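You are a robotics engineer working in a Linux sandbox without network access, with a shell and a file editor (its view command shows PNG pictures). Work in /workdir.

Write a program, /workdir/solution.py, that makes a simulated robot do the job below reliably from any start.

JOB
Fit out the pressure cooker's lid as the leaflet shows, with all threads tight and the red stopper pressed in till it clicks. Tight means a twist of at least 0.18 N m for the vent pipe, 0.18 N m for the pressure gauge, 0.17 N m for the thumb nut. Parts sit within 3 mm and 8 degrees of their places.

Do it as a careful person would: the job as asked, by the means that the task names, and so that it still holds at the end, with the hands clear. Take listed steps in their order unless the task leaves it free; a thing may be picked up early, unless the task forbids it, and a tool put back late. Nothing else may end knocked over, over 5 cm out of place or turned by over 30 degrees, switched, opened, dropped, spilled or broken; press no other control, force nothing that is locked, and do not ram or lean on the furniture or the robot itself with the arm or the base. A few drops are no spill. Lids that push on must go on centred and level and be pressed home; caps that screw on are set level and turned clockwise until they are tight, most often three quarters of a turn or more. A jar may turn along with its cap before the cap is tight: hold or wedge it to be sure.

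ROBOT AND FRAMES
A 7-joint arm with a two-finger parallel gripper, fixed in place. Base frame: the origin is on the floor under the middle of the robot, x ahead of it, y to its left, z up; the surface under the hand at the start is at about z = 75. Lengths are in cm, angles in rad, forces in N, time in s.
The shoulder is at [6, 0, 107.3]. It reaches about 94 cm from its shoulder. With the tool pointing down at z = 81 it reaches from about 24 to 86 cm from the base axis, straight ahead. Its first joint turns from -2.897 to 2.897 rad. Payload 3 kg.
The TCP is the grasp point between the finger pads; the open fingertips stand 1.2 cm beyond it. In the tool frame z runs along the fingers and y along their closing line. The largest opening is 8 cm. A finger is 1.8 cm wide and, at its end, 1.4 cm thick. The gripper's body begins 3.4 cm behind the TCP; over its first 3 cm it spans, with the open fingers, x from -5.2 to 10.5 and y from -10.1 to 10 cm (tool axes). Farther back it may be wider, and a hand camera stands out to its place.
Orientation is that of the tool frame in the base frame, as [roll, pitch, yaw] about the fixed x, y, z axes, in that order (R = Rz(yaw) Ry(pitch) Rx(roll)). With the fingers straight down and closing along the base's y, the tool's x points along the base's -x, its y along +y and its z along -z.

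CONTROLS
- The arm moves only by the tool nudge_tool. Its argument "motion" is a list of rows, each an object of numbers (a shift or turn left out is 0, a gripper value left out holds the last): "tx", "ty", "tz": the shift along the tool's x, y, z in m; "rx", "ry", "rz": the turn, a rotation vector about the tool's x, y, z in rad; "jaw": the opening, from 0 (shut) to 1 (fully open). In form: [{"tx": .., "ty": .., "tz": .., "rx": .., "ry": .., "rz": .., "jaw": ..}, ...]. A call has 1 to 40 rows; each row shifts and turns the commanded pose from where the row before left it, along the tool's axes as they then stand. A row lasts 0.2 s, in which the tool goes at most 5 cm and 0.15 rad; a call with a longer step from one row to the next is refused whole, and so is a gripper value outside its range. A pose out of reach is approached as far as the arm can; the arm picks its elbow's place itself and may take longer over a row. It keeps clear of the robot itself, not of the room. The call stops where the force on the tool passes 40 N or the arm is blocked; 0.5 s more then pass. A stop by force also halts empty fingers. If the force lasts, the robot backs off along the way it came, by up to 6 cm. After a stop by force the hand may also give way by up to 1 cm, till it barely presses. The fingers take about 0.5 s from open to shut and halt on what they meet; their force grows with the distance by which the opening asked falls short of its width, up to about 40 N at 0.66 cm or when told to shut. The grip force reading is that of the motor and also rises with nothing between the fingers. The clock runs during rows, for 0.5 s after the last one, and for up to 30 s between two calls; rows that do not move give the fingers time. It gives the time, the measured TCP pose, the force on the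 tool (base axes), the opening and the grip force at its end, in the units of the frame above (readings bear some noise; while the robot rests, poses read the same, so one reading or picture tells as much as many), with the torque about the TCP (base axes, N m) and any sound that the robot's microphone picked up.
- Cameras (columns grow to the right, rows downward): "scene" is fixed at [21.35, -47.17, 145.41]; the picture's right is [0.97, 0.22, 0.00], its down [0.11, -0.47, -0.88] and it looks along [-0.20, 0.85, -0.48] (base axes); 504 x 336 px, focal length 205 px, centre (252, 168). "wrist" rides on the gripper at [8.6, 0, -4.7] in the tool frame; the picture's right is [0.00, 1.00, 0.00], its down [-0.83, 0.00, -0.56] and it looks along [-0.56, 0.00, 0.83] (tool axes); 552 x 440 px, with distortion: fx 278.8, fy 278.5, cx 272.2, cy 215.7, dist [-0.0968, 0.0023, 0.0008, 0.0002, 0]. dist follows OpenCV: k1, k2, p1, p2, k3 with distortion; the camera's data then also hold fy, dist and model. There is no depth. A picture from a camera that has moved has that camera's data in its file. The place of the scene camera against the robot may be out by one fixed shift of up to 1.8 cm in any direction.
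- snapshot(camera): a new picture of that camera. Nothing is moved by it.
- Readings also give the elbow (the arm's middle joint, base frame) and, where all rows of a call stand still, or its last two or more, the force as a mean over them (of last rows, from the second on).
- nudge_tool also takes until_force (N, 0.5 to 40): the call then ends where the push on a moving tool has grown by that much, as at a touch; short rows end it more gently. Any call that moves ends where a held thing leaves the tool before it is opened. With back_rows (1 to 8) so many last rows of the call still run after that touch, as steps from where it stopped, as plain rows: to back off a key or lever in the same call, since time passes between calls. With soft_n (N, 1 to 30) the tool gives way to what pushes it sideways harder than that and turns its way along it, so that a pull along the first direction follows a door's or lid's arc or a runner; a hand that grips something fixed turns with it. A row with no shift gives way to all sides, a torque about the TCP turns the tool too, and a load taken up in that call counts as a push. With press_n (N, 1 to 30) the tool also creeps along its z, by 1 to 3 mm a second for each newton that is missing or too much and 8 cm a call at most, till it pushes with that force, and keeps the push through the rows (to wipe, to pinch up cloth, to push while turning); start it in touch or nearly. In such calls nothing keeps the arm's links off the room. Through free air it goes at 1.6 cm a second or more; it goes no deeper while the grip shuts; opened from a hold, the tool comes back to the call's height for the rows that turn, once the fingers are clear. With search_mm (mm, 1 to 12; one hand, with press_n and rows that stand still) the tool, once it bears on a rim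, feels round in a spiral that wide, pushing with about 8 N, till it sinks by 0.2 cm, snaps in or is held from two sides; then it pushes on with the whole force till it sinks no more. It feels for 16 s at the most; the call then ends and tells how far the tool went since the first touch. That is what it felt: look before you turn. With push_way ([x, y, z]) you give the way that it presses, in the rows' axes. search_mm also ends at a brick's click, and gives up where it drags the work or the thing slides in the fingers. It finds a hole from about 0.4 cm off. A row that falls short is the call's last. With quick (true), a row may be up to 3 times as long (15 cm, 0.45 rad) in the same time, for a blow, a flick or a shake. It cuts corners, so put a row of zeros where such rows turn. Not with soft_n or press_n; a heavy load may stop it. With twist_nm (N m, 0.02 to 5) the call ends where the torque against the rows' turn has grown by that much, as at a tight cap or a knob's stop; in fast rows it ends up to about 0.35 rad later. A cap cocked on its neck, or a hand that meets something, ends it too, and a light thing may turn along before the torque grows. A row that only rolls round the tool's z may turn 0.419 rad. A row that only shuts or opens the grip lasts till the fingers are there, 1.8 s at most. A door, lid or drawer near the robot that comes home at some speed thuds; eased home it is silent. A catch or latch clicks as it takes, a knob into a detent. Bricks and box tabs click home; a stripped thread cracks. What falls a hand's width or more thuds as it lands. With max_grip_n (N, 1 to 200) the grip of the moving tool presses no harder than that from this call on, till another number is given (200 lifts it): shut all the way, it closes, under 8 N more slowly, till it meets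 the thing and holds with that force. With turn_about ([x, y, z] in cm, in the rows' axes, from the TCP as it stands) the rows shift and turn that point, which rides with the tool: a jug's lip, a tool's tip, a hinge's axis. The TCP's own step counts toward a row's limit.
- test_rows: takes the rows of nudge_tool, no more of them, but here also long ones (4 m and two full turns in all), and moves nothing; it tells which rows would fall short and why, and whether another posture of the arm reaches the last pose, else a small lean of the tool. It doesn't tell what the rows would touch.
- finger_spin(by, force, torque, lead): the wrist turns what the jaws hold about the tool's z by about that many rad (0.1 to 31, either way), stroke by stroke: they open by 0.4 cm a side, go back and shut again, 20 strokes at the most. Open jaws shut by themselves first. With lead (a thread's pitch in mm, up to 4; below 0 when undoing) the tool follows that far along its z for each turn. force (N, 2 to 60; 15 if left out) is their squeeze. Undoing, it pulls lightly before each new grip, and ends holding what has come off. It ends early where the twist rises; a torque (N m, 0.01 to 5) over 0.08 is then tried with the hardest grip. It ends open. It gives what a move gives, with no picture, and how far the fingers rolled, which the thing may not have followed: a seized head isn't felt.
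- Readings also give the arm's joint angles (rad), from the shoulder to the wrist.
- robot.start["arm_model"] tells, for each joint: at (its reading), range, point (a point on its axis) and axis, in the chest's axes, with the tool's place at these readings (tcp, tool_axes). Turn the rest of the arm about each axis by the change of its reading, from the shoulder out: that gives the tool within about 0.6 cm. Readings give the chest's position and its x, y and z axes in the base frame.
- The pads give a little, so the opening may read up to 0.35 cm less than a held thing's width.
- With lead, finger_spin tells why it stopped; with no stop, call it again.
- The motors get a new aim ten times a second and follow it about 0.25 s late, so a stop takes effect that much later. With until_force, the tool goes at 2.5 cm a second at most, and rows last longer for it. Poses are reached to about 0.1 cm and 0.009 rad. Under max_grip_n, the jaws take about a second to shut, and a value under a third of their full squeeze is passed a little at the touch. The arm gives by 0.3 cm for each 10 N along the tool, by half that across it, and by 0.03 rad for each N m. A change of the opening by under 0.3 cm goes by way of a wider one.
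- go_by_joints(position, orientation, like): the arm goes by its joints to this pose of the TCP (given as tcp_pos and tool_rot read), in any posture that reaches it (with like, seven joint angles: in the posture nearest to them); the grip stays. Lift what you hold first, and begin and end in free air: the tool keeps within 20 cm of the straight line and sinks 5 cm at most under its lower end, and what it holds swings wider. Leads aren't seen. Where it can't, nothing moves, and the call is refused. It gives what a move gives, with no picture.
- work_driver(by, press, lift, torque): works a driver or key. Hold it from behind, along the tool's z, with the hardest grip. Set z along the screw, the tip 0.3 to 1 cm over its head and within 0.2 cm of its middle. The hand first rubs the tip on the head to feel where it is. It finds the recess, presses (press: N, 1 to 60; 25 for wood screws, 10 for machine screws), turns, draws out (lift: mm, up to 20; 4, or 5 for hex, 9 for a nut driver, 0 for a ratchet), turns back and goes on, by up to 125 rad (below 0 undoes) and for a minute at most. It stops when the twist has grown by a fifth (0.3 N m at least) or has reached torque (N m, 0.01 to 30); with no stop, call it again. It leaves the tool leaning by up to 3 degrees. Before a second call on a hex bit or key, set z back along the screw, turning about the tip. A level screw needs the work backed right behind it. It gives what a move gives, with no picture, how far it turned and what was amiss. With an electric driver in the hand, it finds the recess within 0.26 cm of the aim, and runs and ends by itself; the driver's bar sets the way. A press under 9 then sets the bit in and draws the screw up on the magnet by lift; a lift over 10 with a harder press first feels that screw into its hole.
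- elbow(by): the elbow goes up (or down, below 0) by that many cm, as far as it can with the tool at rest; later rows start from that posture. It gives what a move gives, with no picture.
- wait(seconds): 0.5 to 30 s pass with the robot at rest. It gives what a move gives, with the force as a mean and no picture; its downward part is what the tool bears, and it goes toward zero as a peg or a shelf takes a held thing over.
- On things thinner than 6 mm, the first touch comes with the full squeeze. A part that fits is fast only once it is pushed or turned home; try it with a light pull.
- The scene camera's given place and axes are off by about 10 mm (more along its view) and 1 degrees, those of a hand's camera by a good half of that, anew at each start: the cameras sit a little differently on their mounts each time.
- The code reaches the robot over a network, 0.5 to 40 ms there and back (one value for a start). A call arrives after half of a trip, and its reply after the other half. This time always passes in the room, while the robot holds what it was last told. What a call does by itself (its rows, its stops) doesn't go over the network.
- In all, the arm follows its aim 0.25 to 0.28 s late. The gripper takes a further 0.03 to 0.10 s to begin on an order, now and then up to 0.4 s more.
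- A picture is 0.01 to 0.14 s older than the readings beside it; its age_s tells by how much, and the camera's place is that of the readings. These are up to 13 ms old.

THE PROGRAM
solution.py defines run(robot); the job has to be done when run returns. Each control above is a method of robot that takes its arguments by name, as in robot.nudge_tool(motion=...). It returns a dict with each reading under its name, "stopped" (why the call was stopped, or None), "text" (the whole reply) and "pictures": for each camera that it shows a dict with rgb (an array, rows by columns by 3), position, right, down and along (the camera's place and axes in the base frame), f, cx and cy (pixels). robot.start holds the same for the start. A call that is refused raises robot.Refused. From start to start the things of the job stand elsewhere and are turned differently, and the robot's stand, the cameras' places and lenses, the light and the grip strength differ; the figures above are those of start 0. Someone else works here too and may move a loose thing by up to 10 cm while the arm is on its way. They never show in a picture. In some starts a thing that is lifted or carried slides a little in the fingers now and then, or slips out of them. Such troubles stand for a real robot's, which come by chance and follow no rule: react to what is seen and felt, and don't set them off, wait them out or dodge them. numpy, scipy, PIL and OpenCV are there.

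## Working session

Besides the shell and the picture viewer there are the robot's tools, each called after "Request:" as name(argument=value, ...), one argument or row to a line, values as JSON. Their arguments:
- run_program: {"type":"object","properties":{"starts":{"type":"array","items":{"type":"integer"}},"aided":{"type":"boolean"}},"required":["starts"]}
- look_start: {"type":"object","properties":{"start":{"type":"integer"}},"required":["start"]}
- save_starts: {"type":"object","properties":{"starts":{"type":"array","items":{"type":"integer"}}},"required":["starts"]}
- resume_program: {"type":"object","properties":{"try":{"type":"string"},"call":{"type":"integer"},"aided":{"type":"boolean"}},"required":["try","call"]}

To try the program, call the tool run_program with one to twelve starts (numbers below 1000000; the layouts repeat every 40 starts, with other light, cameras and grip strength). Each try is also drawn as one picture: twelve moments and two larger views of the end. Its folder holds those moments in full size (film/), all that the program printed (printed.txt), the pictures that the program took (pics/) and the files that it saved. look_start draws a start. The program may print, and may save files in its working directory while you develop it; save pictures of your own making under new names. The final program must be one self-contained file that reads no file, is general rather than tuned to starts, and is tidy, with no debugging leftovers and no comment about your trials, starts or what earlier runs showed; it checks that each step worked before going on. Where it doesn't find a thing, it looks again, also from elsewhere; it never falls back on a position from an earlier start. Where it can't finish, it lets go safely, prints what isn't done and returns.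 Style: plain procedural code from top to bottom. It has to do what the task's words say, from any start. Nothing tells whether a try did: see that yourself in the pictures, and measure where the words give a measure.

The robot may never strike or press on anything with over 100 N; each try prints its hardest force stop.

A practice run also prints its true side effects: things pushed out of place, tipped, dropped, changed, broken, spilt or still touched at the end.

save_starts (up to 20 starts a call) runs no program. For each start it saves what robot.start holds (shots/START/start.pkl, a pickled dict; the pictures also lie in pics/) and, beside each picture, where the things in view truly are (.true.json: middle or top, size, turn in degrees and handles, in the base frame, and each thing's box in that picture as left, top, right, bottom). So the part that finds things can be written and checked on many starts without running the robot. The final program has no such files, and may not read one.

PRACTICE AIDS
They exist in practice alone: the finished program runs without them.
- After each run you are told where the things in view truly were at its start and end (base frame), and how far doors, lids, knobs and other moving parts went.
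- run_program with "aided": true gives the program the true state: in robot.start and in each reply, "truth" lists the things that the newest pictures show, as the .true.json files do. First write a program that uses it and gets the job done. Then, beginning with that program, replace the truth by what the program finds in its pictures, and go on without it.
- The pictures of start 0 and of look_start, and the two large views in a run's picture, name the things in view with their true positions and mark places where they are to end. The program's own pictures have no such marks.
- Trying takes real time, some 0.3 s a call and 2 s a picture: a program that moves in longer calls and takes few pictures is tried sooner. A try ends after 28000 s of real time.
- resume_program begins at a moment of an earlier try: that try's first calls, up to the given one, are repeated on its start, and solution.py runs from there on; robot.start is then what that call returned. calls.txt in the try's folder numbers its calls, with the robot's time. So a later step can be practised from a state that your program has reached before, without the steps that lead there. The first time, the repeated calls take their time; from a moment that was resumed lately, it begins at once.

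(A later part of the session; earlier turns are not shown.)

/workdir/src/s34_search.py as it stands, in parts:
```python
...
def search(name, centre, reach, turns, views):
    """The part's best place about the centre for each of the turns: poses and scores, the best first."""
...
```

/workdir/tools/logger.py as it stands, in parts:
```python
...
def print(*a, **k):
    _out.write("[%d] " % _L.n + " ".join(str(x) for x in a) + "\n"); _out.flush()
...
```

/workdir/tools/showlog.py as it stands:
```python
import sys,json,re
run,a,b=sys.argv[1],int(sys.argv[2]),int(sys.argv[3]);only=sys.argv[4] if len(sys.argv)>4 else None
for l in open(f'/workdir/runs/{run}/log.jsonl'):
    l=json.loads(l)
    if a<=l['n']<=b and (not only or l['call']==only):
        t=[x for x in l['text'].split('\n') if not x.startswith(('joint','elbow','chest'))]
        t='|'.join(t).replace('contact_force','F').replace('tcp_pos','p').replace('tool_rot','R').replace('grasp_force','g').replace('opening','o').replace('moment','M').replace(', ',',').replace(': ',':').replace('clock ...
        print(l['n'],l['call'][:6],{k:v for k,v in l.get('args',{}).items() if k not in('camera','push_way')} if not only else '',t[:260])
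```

Request:
resume_program(
  try="runs/013_start10",
  call=107,
  aided=true,
)

```text
start 10: the program ran to its end; ended at 1625 s after 951 calls; force stops 1, the hardest at 40 N; side effects: none; picture: runs/015_start10/film.png
truly, at the start (base frame, cm): cooker lid middle [51.8, 3.8, 78.4], turned -94.0 degrees; fibre washer middle [42.0, 39.0, 77.0], turned -90.0 degrees; fibre washer middle [42.0, 30.0, 77.0], turned -90.0 degrees; valve weight middle [35.1, 49.3, 76.5], turned -167.0 degrees; lock pin middle [71.5, 30.8, 76.6], turned -177.0 degrees; heat shield middle [50.0, -27.5, 77.2], turned -94.0 degrees; lid handle middle [36.1, -34.4, 77.5], turned -94.0 degrees; vent pipe middle [55.8, 51.5, 76.9], turned 74.0 degrees; pressure gauge middle [46.2, 50.2, 76.7], turned -25.0 degrees; safety stopper middle [35.0, 24.3, 76.1], turned -126.0 degrees; thumb nut middle [41.6, -18.6, 76.5], turned -29.0 degrees; thumb nut middle [55.0, -26.5, 76.5], turned -85.0 degrees; valve board middle [53.0, 34.5, 76.5], turned -90.0 degrees
truly, at the end (base frame, cm): cooker lid middle [51.0, 4.0, 78.4], turned -97.0 degrees; fibre washer middle [57.5, 9.5, 79.5], turned -129.0 degrees; valve weight middle [35.1, 49.3, 76.5], turned -167.0 degrees; lock pin middle [43.3, -0.2, 80.5], turned 173.0 degrees; heat shield middle [50.0, 4.1, 79.2], turned -97.0 degrees; lid handle middle [50.1, 4.1, 82.1], turned -97.0 degrees; vent pipe middle [57.5, 9.5, 81.7], turned 98.0 degrees; pressure gauge middle [56.1, -2.9, 81.5], turned -12.0 degrees; safety stopper middle [44.4, 9.8, 80.0], turned -154.0 degrees; thumb nut middle [49.3, -2.1, 81.8], turned 20.0 degrees; thumb nut middle [50.7, 10.2, 81.2], turned -45.0 degrees; valve board middle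 [53.0, 34.5, 76.5], turned -90.0 degrees; cooker lid leaflet middle [87.7, -5.0, 88.3], turned -74.0 degrees; handle board middle [52.9, -27.6, 76.5], turned -94.0 degrees
```

```bash
cd /workdir; cut -c1-190 runs/015_start10/notes.txt | awk '/stroke /{c++; if(c>3 && $0 ~ /None$/ && c%6) next} !/stroke /{c=0} {print}' | grep -v -E "^\[[0-9]+\] (lid|held|still|lined)" | head -190
```

```text
[0] strokes -2.37 3.15
[0] ===== vent pipe t 0 clock 0
[10] close vent pipe 0.62 [55.82 51.53 76.85] 0.72
[10] grasp (True, True, array([0. , 0. , 0.6]), 0, 0, 4.02, array([-0.79,  8.  ]))
[15] gripped 2.48 2.62 [ 0.08 -0.14  0.01]
[21] slid to 0.48 [-0.07 -0.06]
[27] stroke 0.0 [-0.08 -0.05 -0.12] [0.1, -3.7, 0.4] 0.0 2.53 None
[29] stroke 3.15 [ 0.02 -0.06 -0.07] [-0.6, -1.9, -0.3] 0.0 2.55 None
[31] stroke 6.3 [-0.04 -0.04 -0.07] [-0.2, 1.2, 2.4] -0.03 2.54 None
[37] STOP stopped in row 9: the torque grew by the amount asked; the commanded pose is now the measured one
[37] stroke 15.75 [ 0.03 -0.   -0.16] [2.6, 1.8, -0.3] 0.01 2.42 stopped in row 9: the torque grew by the amount asked; the commanded pose is now the measured one
[52] twist [0.03 0.08 0.04 0.16 0.11 0.13 0.16 0.22 0.28] 0.12
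[57] twist [0.03 0.08 0.04 0.16 0.11 0.13 0.16 0.22 0.28 0.3 ] 0.12
[62] twist [0.03 0.08 0.04 0.16 0.11 0.13 0.16 0.22 0.28 0.3  0.3 ] 0.12
[67] twist [0.03 0.08 0.04 0.16 0.11 0.13 0.16 0.22 0.28 0.3  0.3  0.25] 0.12
[73] twist [0.03 0.08 0.04 0.16 0.11 0.13 0.16 0.22 0.28 0.3  0.3  0.25 0.22 0.24] 0.05
[78] twist [0.03 0.08 0.04 0.16 0.11 0.13 0.16 0.22 0.28 0.3  0.3  0.25 0.22 0.24 0.23] 0.04
[88] twist [0.03 0.08 0.04 0.16 0.11 0.13 0.16 0.22 0.28 0.3  0.3  0.25 0.22 0.24 0.23 0.17 0.05 0.13 0.08 0.19 0.27] 0.09
[93] twist [0.03 0.08 0.04 0.16 0.11 0.13 0.16 0.22 0.28 0.3  0.3  0.25 0.22 0.24 0.23 0.17 0.05 0.13 0.08 0.19 0.27 0.25] 0.06
[98] twist [0.03 0.08 0.04 0.16 0.11 0.13 0.16 0.22 0.28 0.3  0.3  0.25 0.22 0.24 0.23 0.17 0.05 0.13 0.08 0.19 0.27 0.25 0.31] 0.11
[103] twist [0.03 0.08 0.04 0.16 0.11 0.13 0.16 0.22 0.28 0.3  0.3  0.25 0.22 0.24 0.23 0.17 0.05 0.13 0.08 0.19 0.27 0.25 0.31 0.3 ] 0.1
[108] twist [0.03 0.08 0.04 0.16 0.11 0.13 0.16 0.22 0.28 0.3  0.3  0.25 0.22 0.24 0.23 0.17 0.05 0.13 0.08 0.19 0.27 0.25 0.31 0.3  0.27] 0.06
[113] twist [0.03 0.08 0.04 0.16 0.11 0.13 0.16 0.22 0.28 0.3  0.3  0.25 0.22 0.24 0.23 0.17 0.05 0.13 0.08 0.19 0.27 0.25 0.31 0.3  0.27 0.26] 0.02
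[120] twist [0.03 0.08 0.04 0.16 0.11 0.13 0.16 0.22 0.28 0.3  0.3  0.25 0.22 0.24 0.23 0.17 0.05 0.13 0.08 0.19 0.27 0.25 0.31 0.3  0.27 0.26 0.21 0.18 0.29] 0.08
[125] twist [0.03 0.08 0.04 0.16 0.11 0.13 0.16 0.22 0.28 0.3  0.3  0.25 0.22 0.24 0.23 0.17 0.05 0.13 0.08 0.19 0.27 0.25 0.31 0.3  0.27 0.26 0.21 0.18 0.29 0.25] 0.17
[130] twist [0.03 0.08 0.04 0.16 0.11 0.13 0.16 0.22 0.28 0.3  0.3  0.25 0.22 0.24 0.23 0.17 0.05 0.13 0.08 0.19 0.27 0.25 0.31 0.3  0.27 0.26 0.21 0.18 0.29 0.25 0.37] 0.12
[135] twist [0.03 0.08 0.04 0.16 0.11 0.13 0.16 0.22 0.28 0.3  0.3  0.25 0.22 0.24 0.23 0.17 0.05 0.13 0.08 0.19 0.27 0.25 0.31 0.3  0.27 0.26 0.21 0.18 0.29 0.25 0.37 0.32] 0.17
[142] twist [0.03 0.08 0.04 0.16 0.11 0.13 0.16 0.22 0.28 0.3  0.3  0.25 0.22 0.24 0.23 0.17 0.05 0.13 0.08 0.19 0.27 0.25 0.31 0.3  0.27 0.26 0.21 0.18 0.29 0.25 0.37 0.32 0.16 0.21 0.25] 0
[144] no twist [0.03 0.08 0.04 0.16 0.11 0.13 0.16 0.22 0.28 0.3  0.3  0.25 0.22 0.24 0.23 0.17 0.05 0.13 0.08 0.19 0.27 0.25 0.31 0.3  0.27 0.26 0.21 0.18 0.29 0.25 0.37 0.32 0.16 0.21 0.25
[146] STOP stopped in row 4: the torque grew by the amount asked; the commanded pose is now the measured one
[146] stroke 18.9 [-0.03 -0.06 -0.  ] [0.5, 0.8, 0.2] 0.04 2.51 stopped in row 4: the torque grew by the amount asked; the commanded pose is now the measured one
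[156] twist [0.09 0.17 0.22 0.26] 0.06
[165] twist [0.09 0.17 0.22 0.26 0.11 0.1  0.18 0.14 0.28] 0.16
[170] twist [0.09 0.17 0.22 0.26 0.11 0.1  0.18 0.14 0.28 0.36] 0.11
[175] twist [0.09 0.17 0.22 0.26 0.11 0.1  0.18 0.14 0.28 0.36 0.28] -0.01
[180] twist [0.09 0.17 0.22 0.26 0.11 0.1  0.18 0.14 0.28 0.36 0.28 0.24] 0.06
[186] twist [0.09 0.17 0.22 0.26 0.11 0.1  0.18 0.14 0.28 0.36 0.28 0.24 0.2  0.25] 0.12
[191] twist [0.09 0.17 0.22 0.26 0.11 0.1  0.18 0.14 0.28 0.36 0.28 0.24 0.2  0.25 0.33] 0.23
[199] inspect vent pipe 0.65 [-0.03  0.04  0.02] 1.12 0.0
[199] strokes -2.37 3.15
[199] ===== gauge t 424 clock 432.8
[209] close gauge 0.82 [46.21 50.16 76.67] 0.73
[209] grasp (True, True, array([0.  , 0.  , 0.25]), 0, 0, 6.18, array([-0.79, 12.04]))
[214] gripped 4.67 4.78 [0.   0.06 0.01]
[220] slid to 0.91 [0.09 0.02]
[221] STOP stopped in row 4: it sank and bears again, or is held from two sides; the commanded pose is now the measured one
[221] felt [ 0.05 -0.01  0.5 ]
[227] stroke 0.0 [ 0.06 -0.04 -0.16] [-1.0, -0.3, 1.4] 0.02 4.69 None
[229] stroke 3.15 [ 0.05 -0.07 -0.1 ] [-1.0, 0.1, 0.7] -0.03 4.73 None
[231] stroke 6.3 [ 0.03 -0.07 -0.09] [-0.6, 0.5, 0.5] -0.02 4.68 None
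[237] STOP stopped in row 9: the torque grew by the amount asked; the commanded pose is now the measured one
[237] stroke 15.75 [-0.04 -0.07  0.  ] [-1.4, 1.0, -0.1] -0.16 4.73 stopped in row 9: the torque grew by the amount asked; the commanded pose is now the measured one
[244] twist [0.47] 0.16
[249] twist [0.47 0.53] 0.28
[257] inspect gauge 0.8 [0.04 0.01 0.02] 0.72 -0.0
[257] ===== stopper t 589 clock 544.0
[266] close stopper 0.83 [35.05 24.33 76.08] 2.16
[266] grasp (True, True, array([0.  , 0.  , 0.75]), 0, 0, 3.48, array([-0.79,  2.94]))
[271] gripped 1.98 2.08 [ 0.07  0.13 -0.02]
[277] HEARD ['heard: snap']
[277] slid to 0.08 [-0.04  0.02]
[285] inspect stopper 0.9 [ 0.01 -0.06  0.08] 1.72 0.0
[285] ===== lock pin t 642 clock 589.6
[297] close lock pin 0.69 [71.54 30.78 76.6 ] 0.66
[297] grasp (True, True, array([0. , 0. , 0.6]), 0, 0, 2.98, array([-0.39,  7.54]))
[302] gripped 1.52 1.58 [ 0.06  0.07 -0.09]
[308] slid to 1.84 [ 0.08 -0.  ]
[309] STOP stopped in row 4: the force on the tool passed its limit at 40 N (the readings are from after the stop); the commanded pose is now the measured one
[309] felt [-0.   -0.01  0.17]
[317] inspect lock pin 0.91 [ 0.01 -0.03  0.01] 1.15 -0.0
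[317] ===== heat shield t 708 clock 643.5
[327] close heat shield 0.7 [ 50.02 -27.5   77.11] 1.33
[327] grasp (True, True, array([0. , 0. , 0.9]), 0, 0, 3.96, array([-2.06,  7.9 ]))
[332] gripped 3.13 3.16 [ 0.08 -0.09  0.14]
[338] slid to 0.08 [-0.02  0.02]
[346] inspect heat shield 0.84 [-0.03 -0.01  0.01] 0.55 0.5
[346] ===== handle t 767 clock 698.1
[355] close handle 0.67 [ 36.09 -34.4   77.41] 0.15
[355] grasp (True, True, array([0.  , 0.  , 0.25]), 0, 0, 7.9, array([-0.78,  6.51]))
[360] gripped 6.56 6.5 [ 0.02 -0.09  0.09]
[366] slid to 2.03 [ 0.03 -0.  ]
[367] STOP stopped in row 4: it sank and bears again, or is held from two sides; the commanded pose is now the measured one
[367] felt [-0.23 -0.05 -0.01]
[375] inspect handle 0.68 [ 0.01 -0.06  0.02] 0.52 -0.37
[375] strokes -2.12 1.7
[375] ===== thumb nut t 848 clock 760.7
[385] close thumb nut 0.73 [ 54.99 -26.46  76.47] 1.06
[385] grasp (True, True, array([0. , 0. , 0.6]), 0, 0, 3.7, array([-0.79,  8.85]))
[390] gripped 2.21 2.3 [-0.06 -0.08 -0.05]
[396] slid to 0.64 [ 0.02 -0.09]
[402] stroke 0.0 [-0.03 -0.06  0.01] [-1.2, -3.1, 1.7] 0.04 2.26 None
[404] stroke 1.7 [-0.1  -0.07  0.04] [-1.1, -2.5, 2.3] -0.01 2.2 None
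[406] stroke 3.4 [-0.09 -0.05 -0.05] [-0.7, -3.5, -0.2] 0.02 2.19 None
[412] stroke 8.5 [-0.15 -0.04  0.01] [-4.2, 0.0, 3.6] 0.01 2.07 None
[416] STOP stopped in row 8: the torque grew by the amount asked; the commanded pose is now the measured one
[416] stroke 11.9 [-0.14 -0.05 -0.02] [-0.1, 0.8, -0.1] 0.05 2.08 stopped in row 8: the torque grew by the amount asked; the commanded pose is now the measured one
[435] no twist [ 0.01  0.01 -0.05 -0.03 -0.02  0.01  0.    0.04 -0.04  0.03 -0.02 -0.02 -0.02 -0.01 -0.01  0.03 -0.01]
[437] STOP stopped in row 8: the torque grew by the amount asked; the commanded pose is now the measured one
[437] stroke 13.6 [-0.15 -0.05  0.  ] [0.9, 0.4, 0.5] 0.08 2.08 stopped in row 8: the torque grew by the amount asked; the commanded pose is now the measured one
[456] no twist [ 0.05  0.    0.    0.07  0.03  0.05  0.07 -0.01 -0.01  0.    0.03  0.01  0.03  0.03  0.02  0.01  0.03]
[458] STOP stopped in row 8: the torque grew by the amount asked; the commanded pose is now the measured one
[458] stroke 15.3 [-0.16 -0.04 -0.11] [0.1, -0.3, -0.3] 0.08 2.05 stopped in row 8: the torque grew by the amount asked; the commanded pose is now the measured one
[477] no twist [-0.02 -0.02  0.01  0.02  0.   -0.02  0.05  0.03  0.   -0.03  0.02  0.01  0.    0.04  0.01  0.03  0.01]
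[479] STOP stopped in row 8: the torque grew by the amount asked; the commanded pose is now the measured one
[479] stroke 17.0 [-0.06  0.02 -0.11] [-1.0, -0.1, 0.9] -0.02 2.07 stopped in row 8: the torque grew by the amount asked; the commanded pose is now the measured one
[498] no twist [-0.01  0.03  0.04  0.01  0.02 -0.05 -0.02  0.01 -0.02 -0.01  0.05  0.03 -0.01 -0.01  0.03  0.03  0.04]
[500] STOP stopped in row 6: the torque grew by the amount asked; the commanded pose is now the measured one
[500] stroke 18.7 [-0.06 -0.01 -0.13] [-0.7, 1.4, 0.2] -0.02 2.06 stopped in row 6: the torque grew by the amount asked; the commanded pose is now the measured one
[519] no twist [ 0.   -0.01  0.03 -0.01  0.04  0.    0.05  0.   -0.03  0.03  0.01  0.03  0.01  0.04  0.    0.    0.06]
[521] stroke 20.4 [-0.09  0.04 -0.05] [-3.8, 0.2, 0.1] -0.02 2.2 None
[523] STOP stopped in row 8: the torque grew by the amount asked; the commanded pose is now the measured one
[523] stroke 22.1 [-0.19 -0.04 -0.01] [-1.4, 0.4, -0.3] 0.05 2.07 stopped in row 8: the torque grew by the amount asked; the commanded pose is now the measured one
[542] no twist [ 0.   -0.01  0.02  0.02  0.01  0.02  0.    0.02  0.03 -0.04  0.04  0.01  0.01  0.01  0.03  0.02  0.01]
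[550] inspect thumb nut 0.7 [-0.01  0.    0.16] 0.65 0.0
[554] stroke 0.0 [-0.07  0.01 -0.02] [-4.0, -0.8, 2.6] -0.03 2.1 None
[556] stroke 1.7 [-0.05  0.03 -0.03] [0.2, 0.7, 0.3] 0.01 2.1 None
[558] stroke 3.4 [-0.09 -0.05 -0.04] [-3.6, 1.0, 0.2] -0.01 2.08 None
[564] stroke 8.5 [-0.1  -0.02 -0.07] [-4.3, -0.2, 0.7] 0.03 2.07 None
[566] STOP stopped in row 7: the torque grew by the amount asked; the commanded pose is now the measured one
[566] stroke 10.2 [-0.06  0.01  0.02] [0.0, 1.3, 0.6] 0.07 2.08 stopped in row 7: the torque grew by the amount asked; the commanded pose is now the measured one
[586] twist [0.08 0.07 0.09 0.21 0.13 0.13 0.17 0.16 0.18 0.14 0.2  0.09 0.14 0.22] 0.1
[593] twist [0.08 0.07 0.09 0.21 0.13 0.13 0.17 0.16 0.18 0.14 0.2  0.09 0.14 0.22 0.1  0.19 0.22] 0.14
[599] twist [0.08 0.07 0.09 0.21 0.13 0.13 0.17 0.16 0.18 0.14 0.2  0.09 0.14 0.22 0.1  0.19 0.22 0.14 0.4 ] 0.18
[605] twist [0.08 0.07 0.09 0.21 0.13 0.13 0.17 0.16 0.18 0.14 0.2  0.09 0.14 0.22 0.1  0.19 0.22 0.14 0.4  0.19 0.28] 0.16
[610] twist [0.08 0.07 0.09 0.21 0.13 0.13 0.17 0.16 0.18 0.14 0.2  0.09 0.14 0.22 0.1  0.19 0.22 0.14 0.4  0.19 0.28 0.25] 0.13
[615] twist [0.08 0.07 0.09 0.21 0.13 0.13 0.17 0.16 0.18 0.14 0.2  0.09 0.14 0.22 0.1  0.19 0.22 0.14 0.4  0.19 0.28 0.25 0.3 ] 0.21
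[621] twist [0.08 0.07 0.09 0.21 0.13 0.13 0.17 0.16 0.18 0.14 0.2  0.09 0.14 0.22 0.1  0.19 0.22 0.14 0.4  0.19 0.28 0.25 0.3  0.19 0.23] 0.19
[626] twist [0.08 0.07 0.09 0.21 0.13 0.13 0.17 0.16 0.18 0.14 0.2  0.09 0.14 0.22 0.1  0.19 0.22 0.14 0.4  0.19 0.28 0.25 0.3  0.19 0.23 0.33] 0.17
[631] twist [0.08 0.07 0.09 0.21 0.13 0.13 0.17 0.16 0.18 0.14 0.2  0.09 0.14 0.22 0.1  0.19 0.22 0.14 0.4  0.19 0.28 0.25 0.3  0.19 0.23 0.33 0.31] 0.11
[636] twist [0.08 0.07 0.09 0.21 0.13 0.13 0.17 0.16 0.18 0.14 0.2  0.09 0.14 0.22 0.1  0.19 0.22 0.14 0.4  0.19 0.28 0.25 0.3  0.19 0.23 0.33 0.31 0.35] 0.19
[641] twist [0.08 0.07 0.09 0.21 0.13 0.13 0.17 0.16 0.18 0.14 0.2  0.09 0.14 0.22 0.1  0.19 0.22 0.14 0.4  0.19 0.28 0.25 0.3  0.19 0.23 0.33 0.31 0.35 0.25] 0.18
[646] twist [0.08 0.07 0.09 0.21 0.13 0.13 0.17 0.16 0.18 0.14 0.2  0.09 0.14 0.22 0.1  0.19 0.22 0.14 0.4  0.19 0.28 0.25 0.3  0.19 0.23 0.33 0.31 0.35 0.25 0.23] 0.16
[651] twist [0.08 0.07 0.09 0.21 0.13 0.13 0.17 0.16 0.18 0.14 0.2  0.09 0.14 0.22 0.1  0.19 0.22 0.14 0.4  0.19 0.28 0.25 0.3  0.19 0.23 0.33 0.31 0.35 0.25 0.23 0.32] 0.19
[656] twist [0.08 0.07 0.09 0.21 0.13 0.13 0.17 0.16 0.18 0.14 0.2  0.09 0.14 0.22 0.1  0.19 0.22 0.14 0.4  0.19 0.28 0.25 0.3  0.19 0.23 0.33 0.31 0.35 0.25 0.23 0.32 0.29] 0.27
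[664] inspect thumb nut 0.71 [0.02 0.   0.02] 0.7 -0.0
[664] strokes -2.42 1.75
[664] ===== thumb nut t 1672 clock 1116.2
[673] close thumb nut 0.73 [ 41.61 -18.54  76.47] 1.11
[673] grasp (True, True, array([0. , 0. , 0.6]), 0, 0, 3.7, array([-0.79,  3.57]))
[678] gripped 2.23 2.3 [ 0.04  0.06 -0.01]
[685] slid to 1.25 [0.01 0.04]
[686] STOP stopped in row 4: it sank and bears again, or is held from two sides; the commanded pose is now the measured one
[686] felt [-0.06 -0.03  0.56]
[698] inspect thumb nut 0.75 [-0.   -0.    0.54] 0.83 -0.0
[710] inspect thumb nut 0.75 [0.02 0.01 0.58] 0.79 -0.0
[719] inspect thumb nut 0.73 [ 0.   -0.02  0.57] 0.44 -0.03
[731] inspect thumb nut 0.78 [ 0.01 -0.02  0.58] 0.19 0.0
[740] inspect thumb nut 0.77 [0.01 0.   0.57] 0.8 -0.0
[752] inspect thumb nut 0.76 [ 0.01 -0.01  0.6 ] 0.53 -0.0
[752] ===== thumb nut t 1887 clock 1278.7
[761] close thumb nut 0.62 [50.05 -1.83 81.73] 0.97
[761] grasp (True, True, array([0. , 0. , 0.6]), 0, 0, 3.7, array([-0.98,  7.47]))
[766] gripped 2.2 2.3 [ 0.08 -0.04 -0.02]
[768] lift failed [-0.05  0.14  0.11] 2.13
[770] ===== thumb nut t 1922 clock 1307.1
[779] close thumb nut 0.65 [49.93 -1.83 81.72] 0.95
[779] grasp (True, True, array([0. , 0. , 0.6]), 0, 0, 3.7, array([-1.57,  7.44]))
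[784] gripped 2.21 2.3 [ 0.1  -0.03 -0.11]
[786] lift failed [-0.12  0.03  0.03] 2.12
[788] ===== thumb nut t 1962 clock 1337.8
[797] close thumb nut 0.66 [49.84 -1.85 81.72] 0.88
[797] grasp (True, True, array([0. , 0. , 0.6]), 0, 0, 3.7, array([-2.16,  7.41]))
[802] gripped 2.2 2.3 [-0.01 -0.05  0.1 ]
[804] lift failed [-0.08 -0.08  0.05] 2.1
[806] ===== thumb nut t 2000 clock 1369.3
[815] close thumb nut 0.65 [49.74 -1.83 81.74] 1.45
[815] grasp (True, True, array([0. , 0. , 0.6]), 0, 0, 3.7, array([0.98, 7.4 ]))
[820] gripped 2.09 2.3 [-0.04  0.04 -0.08]
[822] lift failed [-0.04 -0.01 -0.11] 2.09
[824] ===== thumb nut t 2033 clock 1397.3
[833] close thumb nut 0.69 [49.74 -1.83 81.73] 0.22
[833] grasp (True, True, array([0. , 0. , 0.6]), 0, 0, 3.7, array([1.57, 4.24]))
[838] gripped 2.22 2.3 [ 0.01  0.01 -0.09]
[840] lift failed [-0.15 -0.03  0.03] 2.09
[842] ===== thumb nut t 2069 clock 1431.0
[851] close thumb nut 0.69 [49.6  -1.86 81.74] 0.62
[851] grasp (True, True, array([0. , 0. , 0.6]), 0, 0, 3.7, array([-0.79,  7.36]))
[856] gripped 2.11 2.3 [0.13 0.02 0.03]
[858] lift failed [ 0.1  -0.03 -0.05] 2.11
[860] ===== thumb nut t 2104 clock 1462.0
[869] close thumb nut 0.69 [49.62 -1.97 81.73] 0.65
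[869] grasp (True, True, array([0. , 0. , 0.6]), 0, 0, 3.7, array([-1.57,  7.36]))
[874] gripped 2.11 2.3 [ 0.04 -0.05  0.07]
[876] lift failed [-0.11  0.08  0.07] 2.11
[878] ===== thumb nut t 2134 clock 1495.0
[887] close thumb nut 0.7 [49.55 -1.96 81.71] 0.44
[887] grasp (True, True, array([0. , 0. , 0.6]), 0, 0, 3.7, array([-2.16,  7.34]))
[892] gripped 2.21 2.3 [ 0.02 -0.04 -0.06]
[894] lift failed [-0.11 -0.01 -0.04] 2.16
[896] ===== thumb nut t 2163 clock 1527.4
```

```bash
cd /workdir; python tools/showlog.py 015_start10 44 60; echo;  python tools/showlog.py 015_start10 236 250; echo; python tools/showlog.py 015_start10 307 310; echo; python tools/showlog.py 015_start10 684 692;  python tools/showlog.py 015_start10 408 417
```

```text
44 nudge_ {'motion': 1} 278.4|p:[57.88,9.79,81.27]|R:[-3.14,0.007,-0.78]|F:[0.3,2.8,2.2]|M:[-0.03,0.1,0.11]|o:2.48|g:35.9
45 nudge_ {'motion': 1} 279.1|p:[57.88,9.79,81.27]|R:[-3.14,0.007,-0.82]|F:[-2.5,2.2,3.0]|M:[0.05,-0.09,0.13]|o:2.48|g:35.8
46 nudge_ {'motion': 1} 279.9|p:[57.89,9.79,81.27]|R:[-3.14,0.007,-0.853]|F:[0.2,3.6,0.5]|M:[-0.05,0.24,0.16]|o:2.48|g:36.0
47 nudge_ {'motion': 1} 280.6|p:[57.89,9.79,81.27]|R:[-3.14,0.007,-0.894]|F:[0.0,3.5,2.1]|M:[-0.05,0.13,0.22]|o:2.52|g:35.7
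48 nudge_ {'motion': 1} 281.4|p:[57.93,9.77,81.26]|R:[-3.14,0.007,-0.932]|F:[1.0,0.4,1.5]|M:[-0.07,0.17,0.28]|o:2.52|g:35.5
49 wait {'seconds': 0.5} 282.4|p:[57.93,9.77,81.26]|R:[-3.14,0.007,-0.937]|F:[0.1,2.3,0.2]|mF:[1.17,2.8,0.56]|M:[0.09,-0.19,0.13]|o:2.52|g:36.0
50 wait {'seconds': 0.5} 283.4|p:[57.92,9.76,81.26]|R:[-3.14,0.007,-0.939]|F:[3.1,4.7,0.5]|mF:[0.98,2.73,0.49]|M:[-0.06,0.16,0.11]|o:2.52|g:36.2
51 wait {'seconds': 0.5} 284.5|p:[57.92,9.76,81.26]|R:[-3.14,0.007,-0.941]|F:[-1.3,2.8,2.2]|mF:[1.02,2.57,0.73]|M:[-0.01,0.17,0.1]|o:2.52|g:36.4
52 wait {'seconds': 0.5} 285.5|p:[57.92,9.76,81.26]|R:[-3.14,0.007,-0.941]|F:[2.6,4.2,0.3]|mF:[1.06,3.09,0.73]|M:[0.0,-0.07,0.14]|o:2.52|g:36.7
53 nudge_ {'motion': 1} 286.2|p:[57.94,9.73,81.26]|R:[-3.14,0.007,-0.977]|F:[2.1,2.6,0.4]|M:[-0.05,0.17,0.3]|o:2.5|g:36.1
54 wait {'seconds': 0.5} 287.3|p:[57.94,9.73,81.26]|R:[-3.14,0.007,-0.982]|F:[0.4,2.5,1.7]|mF:[1.08,2.73,0.44]|M:[-0.12,0.23,0.13]|o:2.5|g:36.0
55 wait {'seconds': 0.5} 288.3|p:[57.94,9.73,81.26]|R:[-3.14,0.007,-0.984]|F:[-0.1,3.3,1.2]|mF:[0.83,3.12,0.44]|M:[-0.01,-0.02,0.1]|o:2.5|g:36.1
56 wait {'seconds': 0.5} 289.3|p:[57.93,9.73,81.26]|R:[-3.14,0.007,-0.984]|F:[-0.8,2.3,-0.3]|mF:[0.82,2.99,0.23]|M:[0.06,-0.2,0.1]|o:2.5|g:35.9
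57 wait {'seconds': 0.5} 290.4|p:[57.93,9.73,81.26]|R:[-3.14,0.007,-0.984]|F:[-0.9,2.1,-0.1]|mF:[0.68,3.01,0.39]|M:[0.09,-0.2,0.15]|o:2.5|g:36.0
58 nudge_ {'motion': 1} 291.1|p:[57.92,9.72,81.25]|R:[-3.14,0.007,-1.016]|F:[4.1,1.1,-0.2]|M:[-0.03,0.09,0.3]|o:2.5|g:36.4
59 wait {'seconds': 0.5} 292.1|p:[57.91,9.72,81.26]|R:[-3.14,0.005,-1.021]|F:[3.2,0.7,0.2]|mF:[3.4,1.18,-0.02]|M:[-0.09,0.28,0.17]|o:2.5|g:35.9
60 wait {'seconds': 0.5} 293.2|p:[57.89,9.73,81.26]|R:[-3.14,0.005,-1.021]|F:[1.4,-0.6,1.5]|mF:[3.65,1.03,0.63]|M:[0.0,-0.06,0.1]|o:2.5|g:35.9

236 nudge_ {'motion': 10} 516.1|p:[57.2,-2.63,83.07]|R:[3.142,-0.003,-0.831]|F:[0.3,1.0,0.7]|M:[-0.01,-0.02,-0.01]|o:5.7|g:0.1
237 nudge_ {'motion': 10, 'twist_nm': 0.11, 'max_grip_n': 18.828451882845187} 519.0|p:[57.16,-2.68,82.98]|R:[-3.14,0.0,-2.995]|F:[-1.4,1.0,-0.1]|M:[-0.25,0.01,-0.16]|o:4.73|g:17.3|stopped in row 9:the torque grew by the amount asked; the commanded pose is now the measured one
238 nudge_ {'motion': 8} 521.4|p:[57.27,-2.59,83.01]|R:[-3.14,0.002,-0.817]|F:[1.5,0.7,0.2]|M:[0.01,-0.02,-0.03]|o:5.72|g:0.1
239 nudge_ {'motion': 1, 'max_grip_n': 200} 522.8|p:[57.22,-2.67,83.0]|R:[-3.141,0.002,-0.817]|F:[0.2,-3.1,0.2]|mF:[-0.41,-2.36,-0.02]|M:[0.23,-0.02,0.04]|o:4.7|g:36.2
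240 nudge_ {'motion': 1} 523.6|p:[57.21,-2.68,83.0]|R:[-3.142,0.002,-0.845]|F:[1.5,-2.9,0.4]|M:[0.28,-0.25,0.47]|o:4.7|g:36.0
241 wait {'seconds': 0.5} 524.6|p:[57.21,-2.68,83.0]|R:[-3.141,0.002,-0.85]|F:[0.7,-3.7,0.8]|mF:[-0.53,-2.77,0.22]|M:[0.16,-0.11,0.35]|o:4.7|g:36.3
242 wait {'seconds': 0.5} 525.6|p:[57.21,-2.68,83.0]|R:[3.142,0.002,-0.852]|F:[-0.8,-2.5,0.0]|mF:[-0.83,-2.59,-0.09]|M:[-0.02,-0.06,0.24]|o:4.7|g:36.5
243 wait {'seconds': 0.5} 526.7|p:[57.21,-2.68,83.0]|R:[3.142,0.002,-0.852]|F:[-0.4,-2.8,0.0]|mF:[-0.71,-2.61,-0.09]|M:[-0.2,0.04,0.08]|o:4.7|g:36.1
244 wait {'seconds': 0.5} 527.7|p:[57.21,-2.68,83.0]|R:[3.142,0.0,-0.854]|F:[-1.0,-2.8,0.6]|mF:[-0.8,-2.39,0.2]|M:[-0.17,-0.03,-0.04]|o:4.7|g:36.3
245 nudge_ {'motion': 1} 528.4|p:[57.21,-2.68,83.0]|R:[3.14,0.0,-0.885]|F:[-1.3,-2.9,0.4]|M:[0.37,-0.52,0.53]|o:4.7|g:36.0
246 wait {'seconds': 0.5} 529.5|p:[57.21,-2.68,83.0]|R:[3.14,0.002,-0.89]|F:[-1.5,-2.4,1.0]|mF:[-3.38,-2.6,1.11]|M:[-0.27,0.45,0.34]|o:4.7|g:36.4
247 wait {'seconds': 0.5} 530.5|p:[57.21,-2.67,83.0]|R:[3.14,0.002,-0.894]|F:[-2.5,-2.3,-0.3]|mF:[-3.54,-2.54,1.14]|M:[0.04,0.2,0.37]|o:4.7|g:35.5
248 wait {'seconds': 0.5} 531.5|p:[57.22,-2.67,83.0]|R:[3.139,0.002,-0.895]|F:[-2.1,-2.2,0.4]|mF:[-3.23,-2.49,1.07]|M:[0.39,-0.45,0.31]|o:4.7|g:36.4
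249 wait {'seconds': 0.5} 532.5|p:[57.22,-2.67,83.0]|R:[3.139,0.002,-0.895]|F:[-4.7,-3.2,0.4]|mF:[-3.24,-2.75,0.83]|M:[0.23,-0.38,0.11]|o:4.7|g:36.0
250 nudge_ {'motion': 4} 534.9|p:[57.33,-2.56,83.01]|R:[3.14,0.002,-0.827]|F:[-0.5,-0.4,-0.7]|M:[0.01,0.02,0.02]|o:5.7|g:0.1

307 nudge_ {'motion': 4, 'until_force': 3} 627.8|p:[44.53,-0.48,84.53]|R:[-3.142,0.002,-2.422]|F:[-0.1,-0.1,-0.4]|M:[0.03,-0.03,-0.02]|o:1.52|g:22.7
308 nudge_ {'motion': 16, 'until_force': 4, 'soft_n': 1} 629.6|p:[44.51,-0.49,83.78]|R:[-3.142,0.0,-2.422]|F:[-0.8,-1.4,0.5]|M:[0.02,-0.01,0.01]|o:1.52|g:23.3|stopped in row 7:FORCE
309 nudge_ {'motion': 4, 'press_n': 6, 'search_mm': 3} 633.5|p:[44.43,-0.5,82.11]|R:[-3.142,0.0,-2.422]|F:[-0.3,-0.2,-0.6]|mF:[-3.13,0.08,1.24]|M:[-0.02,-0.03,0.0]|o:1.52|g:23.6|stops so far:1,the hardest at 40 N|stopped in row 4:the force on the tool passed its limit at 40 N (the readings are from after the stop)
310 nudge_ {'motion': 1} 634.5|p:[44.48,-0.5,82.03]|R:[-3.142,0.0,-2.422]|F:[-0.4,-0.4,0.3]|mF:[-0.62,0.13,0.49]|M:[-0.01,0.02,0.0]|o:2.53|g:0.0|stops so far:1,the hardest at 40 N

684 nudge_ {'motion': 4, 'until_force': 3} 1152.2|p:[50.09,-1.78,83.45]|R:[3.141,-0.004,-0.867]|F:[0.2,0.2,0.6]|M:[0.0,0.03,0.04]|o:2.23|g:22.1|stops so far:1,the hardest at 40 N
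685 nudge_ {'motion': 12, 'until_force': 4, 'soft_n': 1} 1153.5|p:[50.05,-1.73,82.98]|R:[3.141,-0.002,-0.866]|F:[0.3,-0.6,0.1]|M:[0.0,0.0,0.05]|o:2.23|g:22.9|stops so far:1,the hardest at 40 N|stopped in row 5:FORCE
686 nudge_ {'motion': 4, 'press_n': 6, 'search_mm': 3} 1159.3|p:[49.98,-1.8,82.29]|R:[3.141,-0.004,-0.866]|F:[-0.1,-0.3,-1.0]|mF:[-0.52,-0.52,4.69]|M:[0.04,0.04,0.02]|o:2.23|g:22.5|the tool went since the first touch:[0.01,-0.02,-0.02]|stops so far:1,the hardest at 40 N|stopped in row 4:it sank and bears again,or 
687 nudge_ {'motion': 10, 'twist_nm': 0.15} 1161.9|p:[50.03,-1.78,82.27]|R:[3.14,-0.003,-1.946]|F:[-0.7,-3.3,2.2]|M:[0.0,0.02,0.0]|o:2.23|g:23.0|stops so far:1,the hardest at 40 N
688 nudge_ {'motion': 1} 1162.8|p:[50.04,-1.77,82.15]|R:[3.14,-0.003,-1.946]|F:[-0.6,0.4,-0.2]|mF:[0.01,-0.53,0.56]|M:[0.0,0.01,0.0]|o:3.22|g:0.0|stops so far:1,the hardest at 40 N
689 nudge_ {'motion': 7, 'until_force': 6} 1164.8|p:[50.08,-1.8,85.21]|R:[3.14,-0.003,-1.946]|F:[0.1,-0.1,-0.8]|M:[0.01,-0.01,-0.04]|o:3.22|g:0.1|stops so far:1,the hardest at 40 N
690 nudge_ {'motion': 15} 1168.3|p:[50.1,-1.61,84.84]|R:[3.14,0.002,-0.77]|F:[-0.1,0.4,-0.4]|M:[-0.01,-0.03,0.02]|o:3.22|g:0.4|stops so far:1,the hardest at 40 N
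691 nudge_ {'motion': 8, 'until_force': 4} 1170.6|p:[50.08,-1.79,82.34]|R:[-3.141,0.002,-0.771]|F:[-0.3,-0.5,0.1]|M:[0.04,-0.01,-0.01]|o:3.22|g:0.2|stops so far:1,the hardest at 40 N|stopped in row 8:FORCE
692 nudge_ {'motion': 7, 'until_force': 6} 1172.5|p:[50.07,-1.73,85.41]|R:[-3.141,0.0,-0.771]|F:[0.5,0.1,-0.2]|M:[-0.01,0.01,0.02]|o:3.22|g:0.0|stops so far:1,the hardest at 40 N
408 nudge_ {'motion': 8, 'twist_nm': 0.11, 'max_grip_n': 39.130434782608695} 828.0|p:[51.15,10.19,81.76]|R:[3.14,0.002,-2.503]|F:[-0.8,-1.1,0.1]|M:[-0.04,-0.02,0.03]|o:2.12|g:36.1|stops so far:1,the hardest at 40 N
409 nudge_ {'motion': 8} 830.4|p:[51.24,10.19,81.89]|R:[-3.14,0.003,-0.803]|F:[-0.1,-0.4,0.8]|M:[0.0,0.0,0.01]|o:3.22|g:0.0|stops so far:1,the hardest at 40 N
410 nudge_ {'motion': 8, 'twist_nm': 0.11, 'max_grip_n': 39.130434782608695} 832.7|p:[51.02,10.11,81.84]|R:[3.139,-0.001,-2.501]|F:[-7.3,0.2,2.1]|M:[-0.04,-0.13,0.11]|o:2.07|g:35.7|stops so far:1,the hardest at 40 N
411 nudge_ {'motion': 8} 835.5|p:[51.18,10.15,81.87]|R:[3.138,-0.002,-0.803]|F:[0.4,-0.6,-0.2]|M:[0.02,-0.01,-0.01]|o:3.17|g:0.2|stops so far:1,the hardest at 40 N
412 nudge_ {'motion': 8, 'twist_nm': 0.11, 'max_grip_n': 39.130434782608695} 837.8|p:[51.02,10.14,81.85]|R:[3.138,-0.002,-2.51]|F:[-4.2,0.0,3.6]|M:[0.03,0.02,0.01]|o:2.07|g:36.1|stops so far:1,the hardest at 40 N
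413 nudge_ {'motion': 8} 840.6|p:[51.14,10.25,81.84]|R:[3.14,-0.002,-0.804]|F:[0.4,0.2,0.3]|M:[0.01,0.01,0.0]|o:3.18|g:0.0|stops so far:1,the hardest at 40 N
414 nudge_ {'motion': 8, 'twist_nm': 0.11, 'max_grip_n': 39.130434782608695} 842.9|p:[51.08,10.16,81.8]|R:[-3.142,0.0,-2.505]|F:[-3.7,-1.4,1.4]|M:[-0.04,-0.06,0.0]|o:2.07|g:36.3|stops so far:1,the hardest at 40 N
415 nudge_ {'motion': 8} 845.2|p:[51.19,10.08,81.85]|R:[3.14,0.0,-0.805]|F:[-0.5,-0.3,0.2]|M:[-0.02,-0.01,0.04]|o:3.18|g:0.0|stops so far:1,the hardest at 40 N
416 nudge_ {'motion': 8, 'twist_nm': 0.11, 'max_grip_n': 39.130434782608695} 848.0|p:[51.03,10.13,81.82]|R:[-3.141,-0.003,-2.508]|F:[-0.1,0.8,-0.1]|M:[-0.07,0.0,0.05]|o:2.08|g:36.1|stops so far:1,the hardest at 40 N|stopped in row 8:the torque grew by the amount asked; the commanded pose is now the measured one
417 nudge_ {'motion': 8} 850.4|p:[51.15,10.23,81.82]|R:[3.14,0.005,-0.798]|F:[-0.3,-0.2,-0.3]|M:[0.03,0.01,-0.02]|o:3.19|g:0.0|stops so far:1,the hardest at 40 N
```

```bash
cd /workdir; python - <<'E'
import json,numpy as np
L=[json.loads(l) for l in open('runs/015_start10/log.jsonl')]
# real time per call type
import collections
T=collections.defaultdict(lambda:[0,0,0,0]);pt=0;pc=0;pk=191.8
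import re
for l in L[1:]:
    m=re.search(r'clock: ([\d.]+)',l['text']);k=float(m.group(1)) if m else pk
    key=l['call']+(' twist' if 'twist_nm' in l['args'] else '')+(' 1row' if l['args'].get('motion')==1 else '')
    T[key][0]+=1;T[key][1]+=l['t']-pt;T[key][2]+=k-pk;T[key][3]+=l['cpu']-pc;pt=l['t'];pk=k;pc=l['cpu']
for k,v in T.items(): print(k,np.round(v))
E
```

```text
nudge_tool [261. 860. 825.  75.]
wait [278. 506. 286.   1.]
snapshot [118.  94.   0.   1.]
elbow [9. 8. 9. 0.]
nudge_tool 1row [247. 546. 217.   1.]
nudge_tool twist [ 38. 255.  96.   0.]
```

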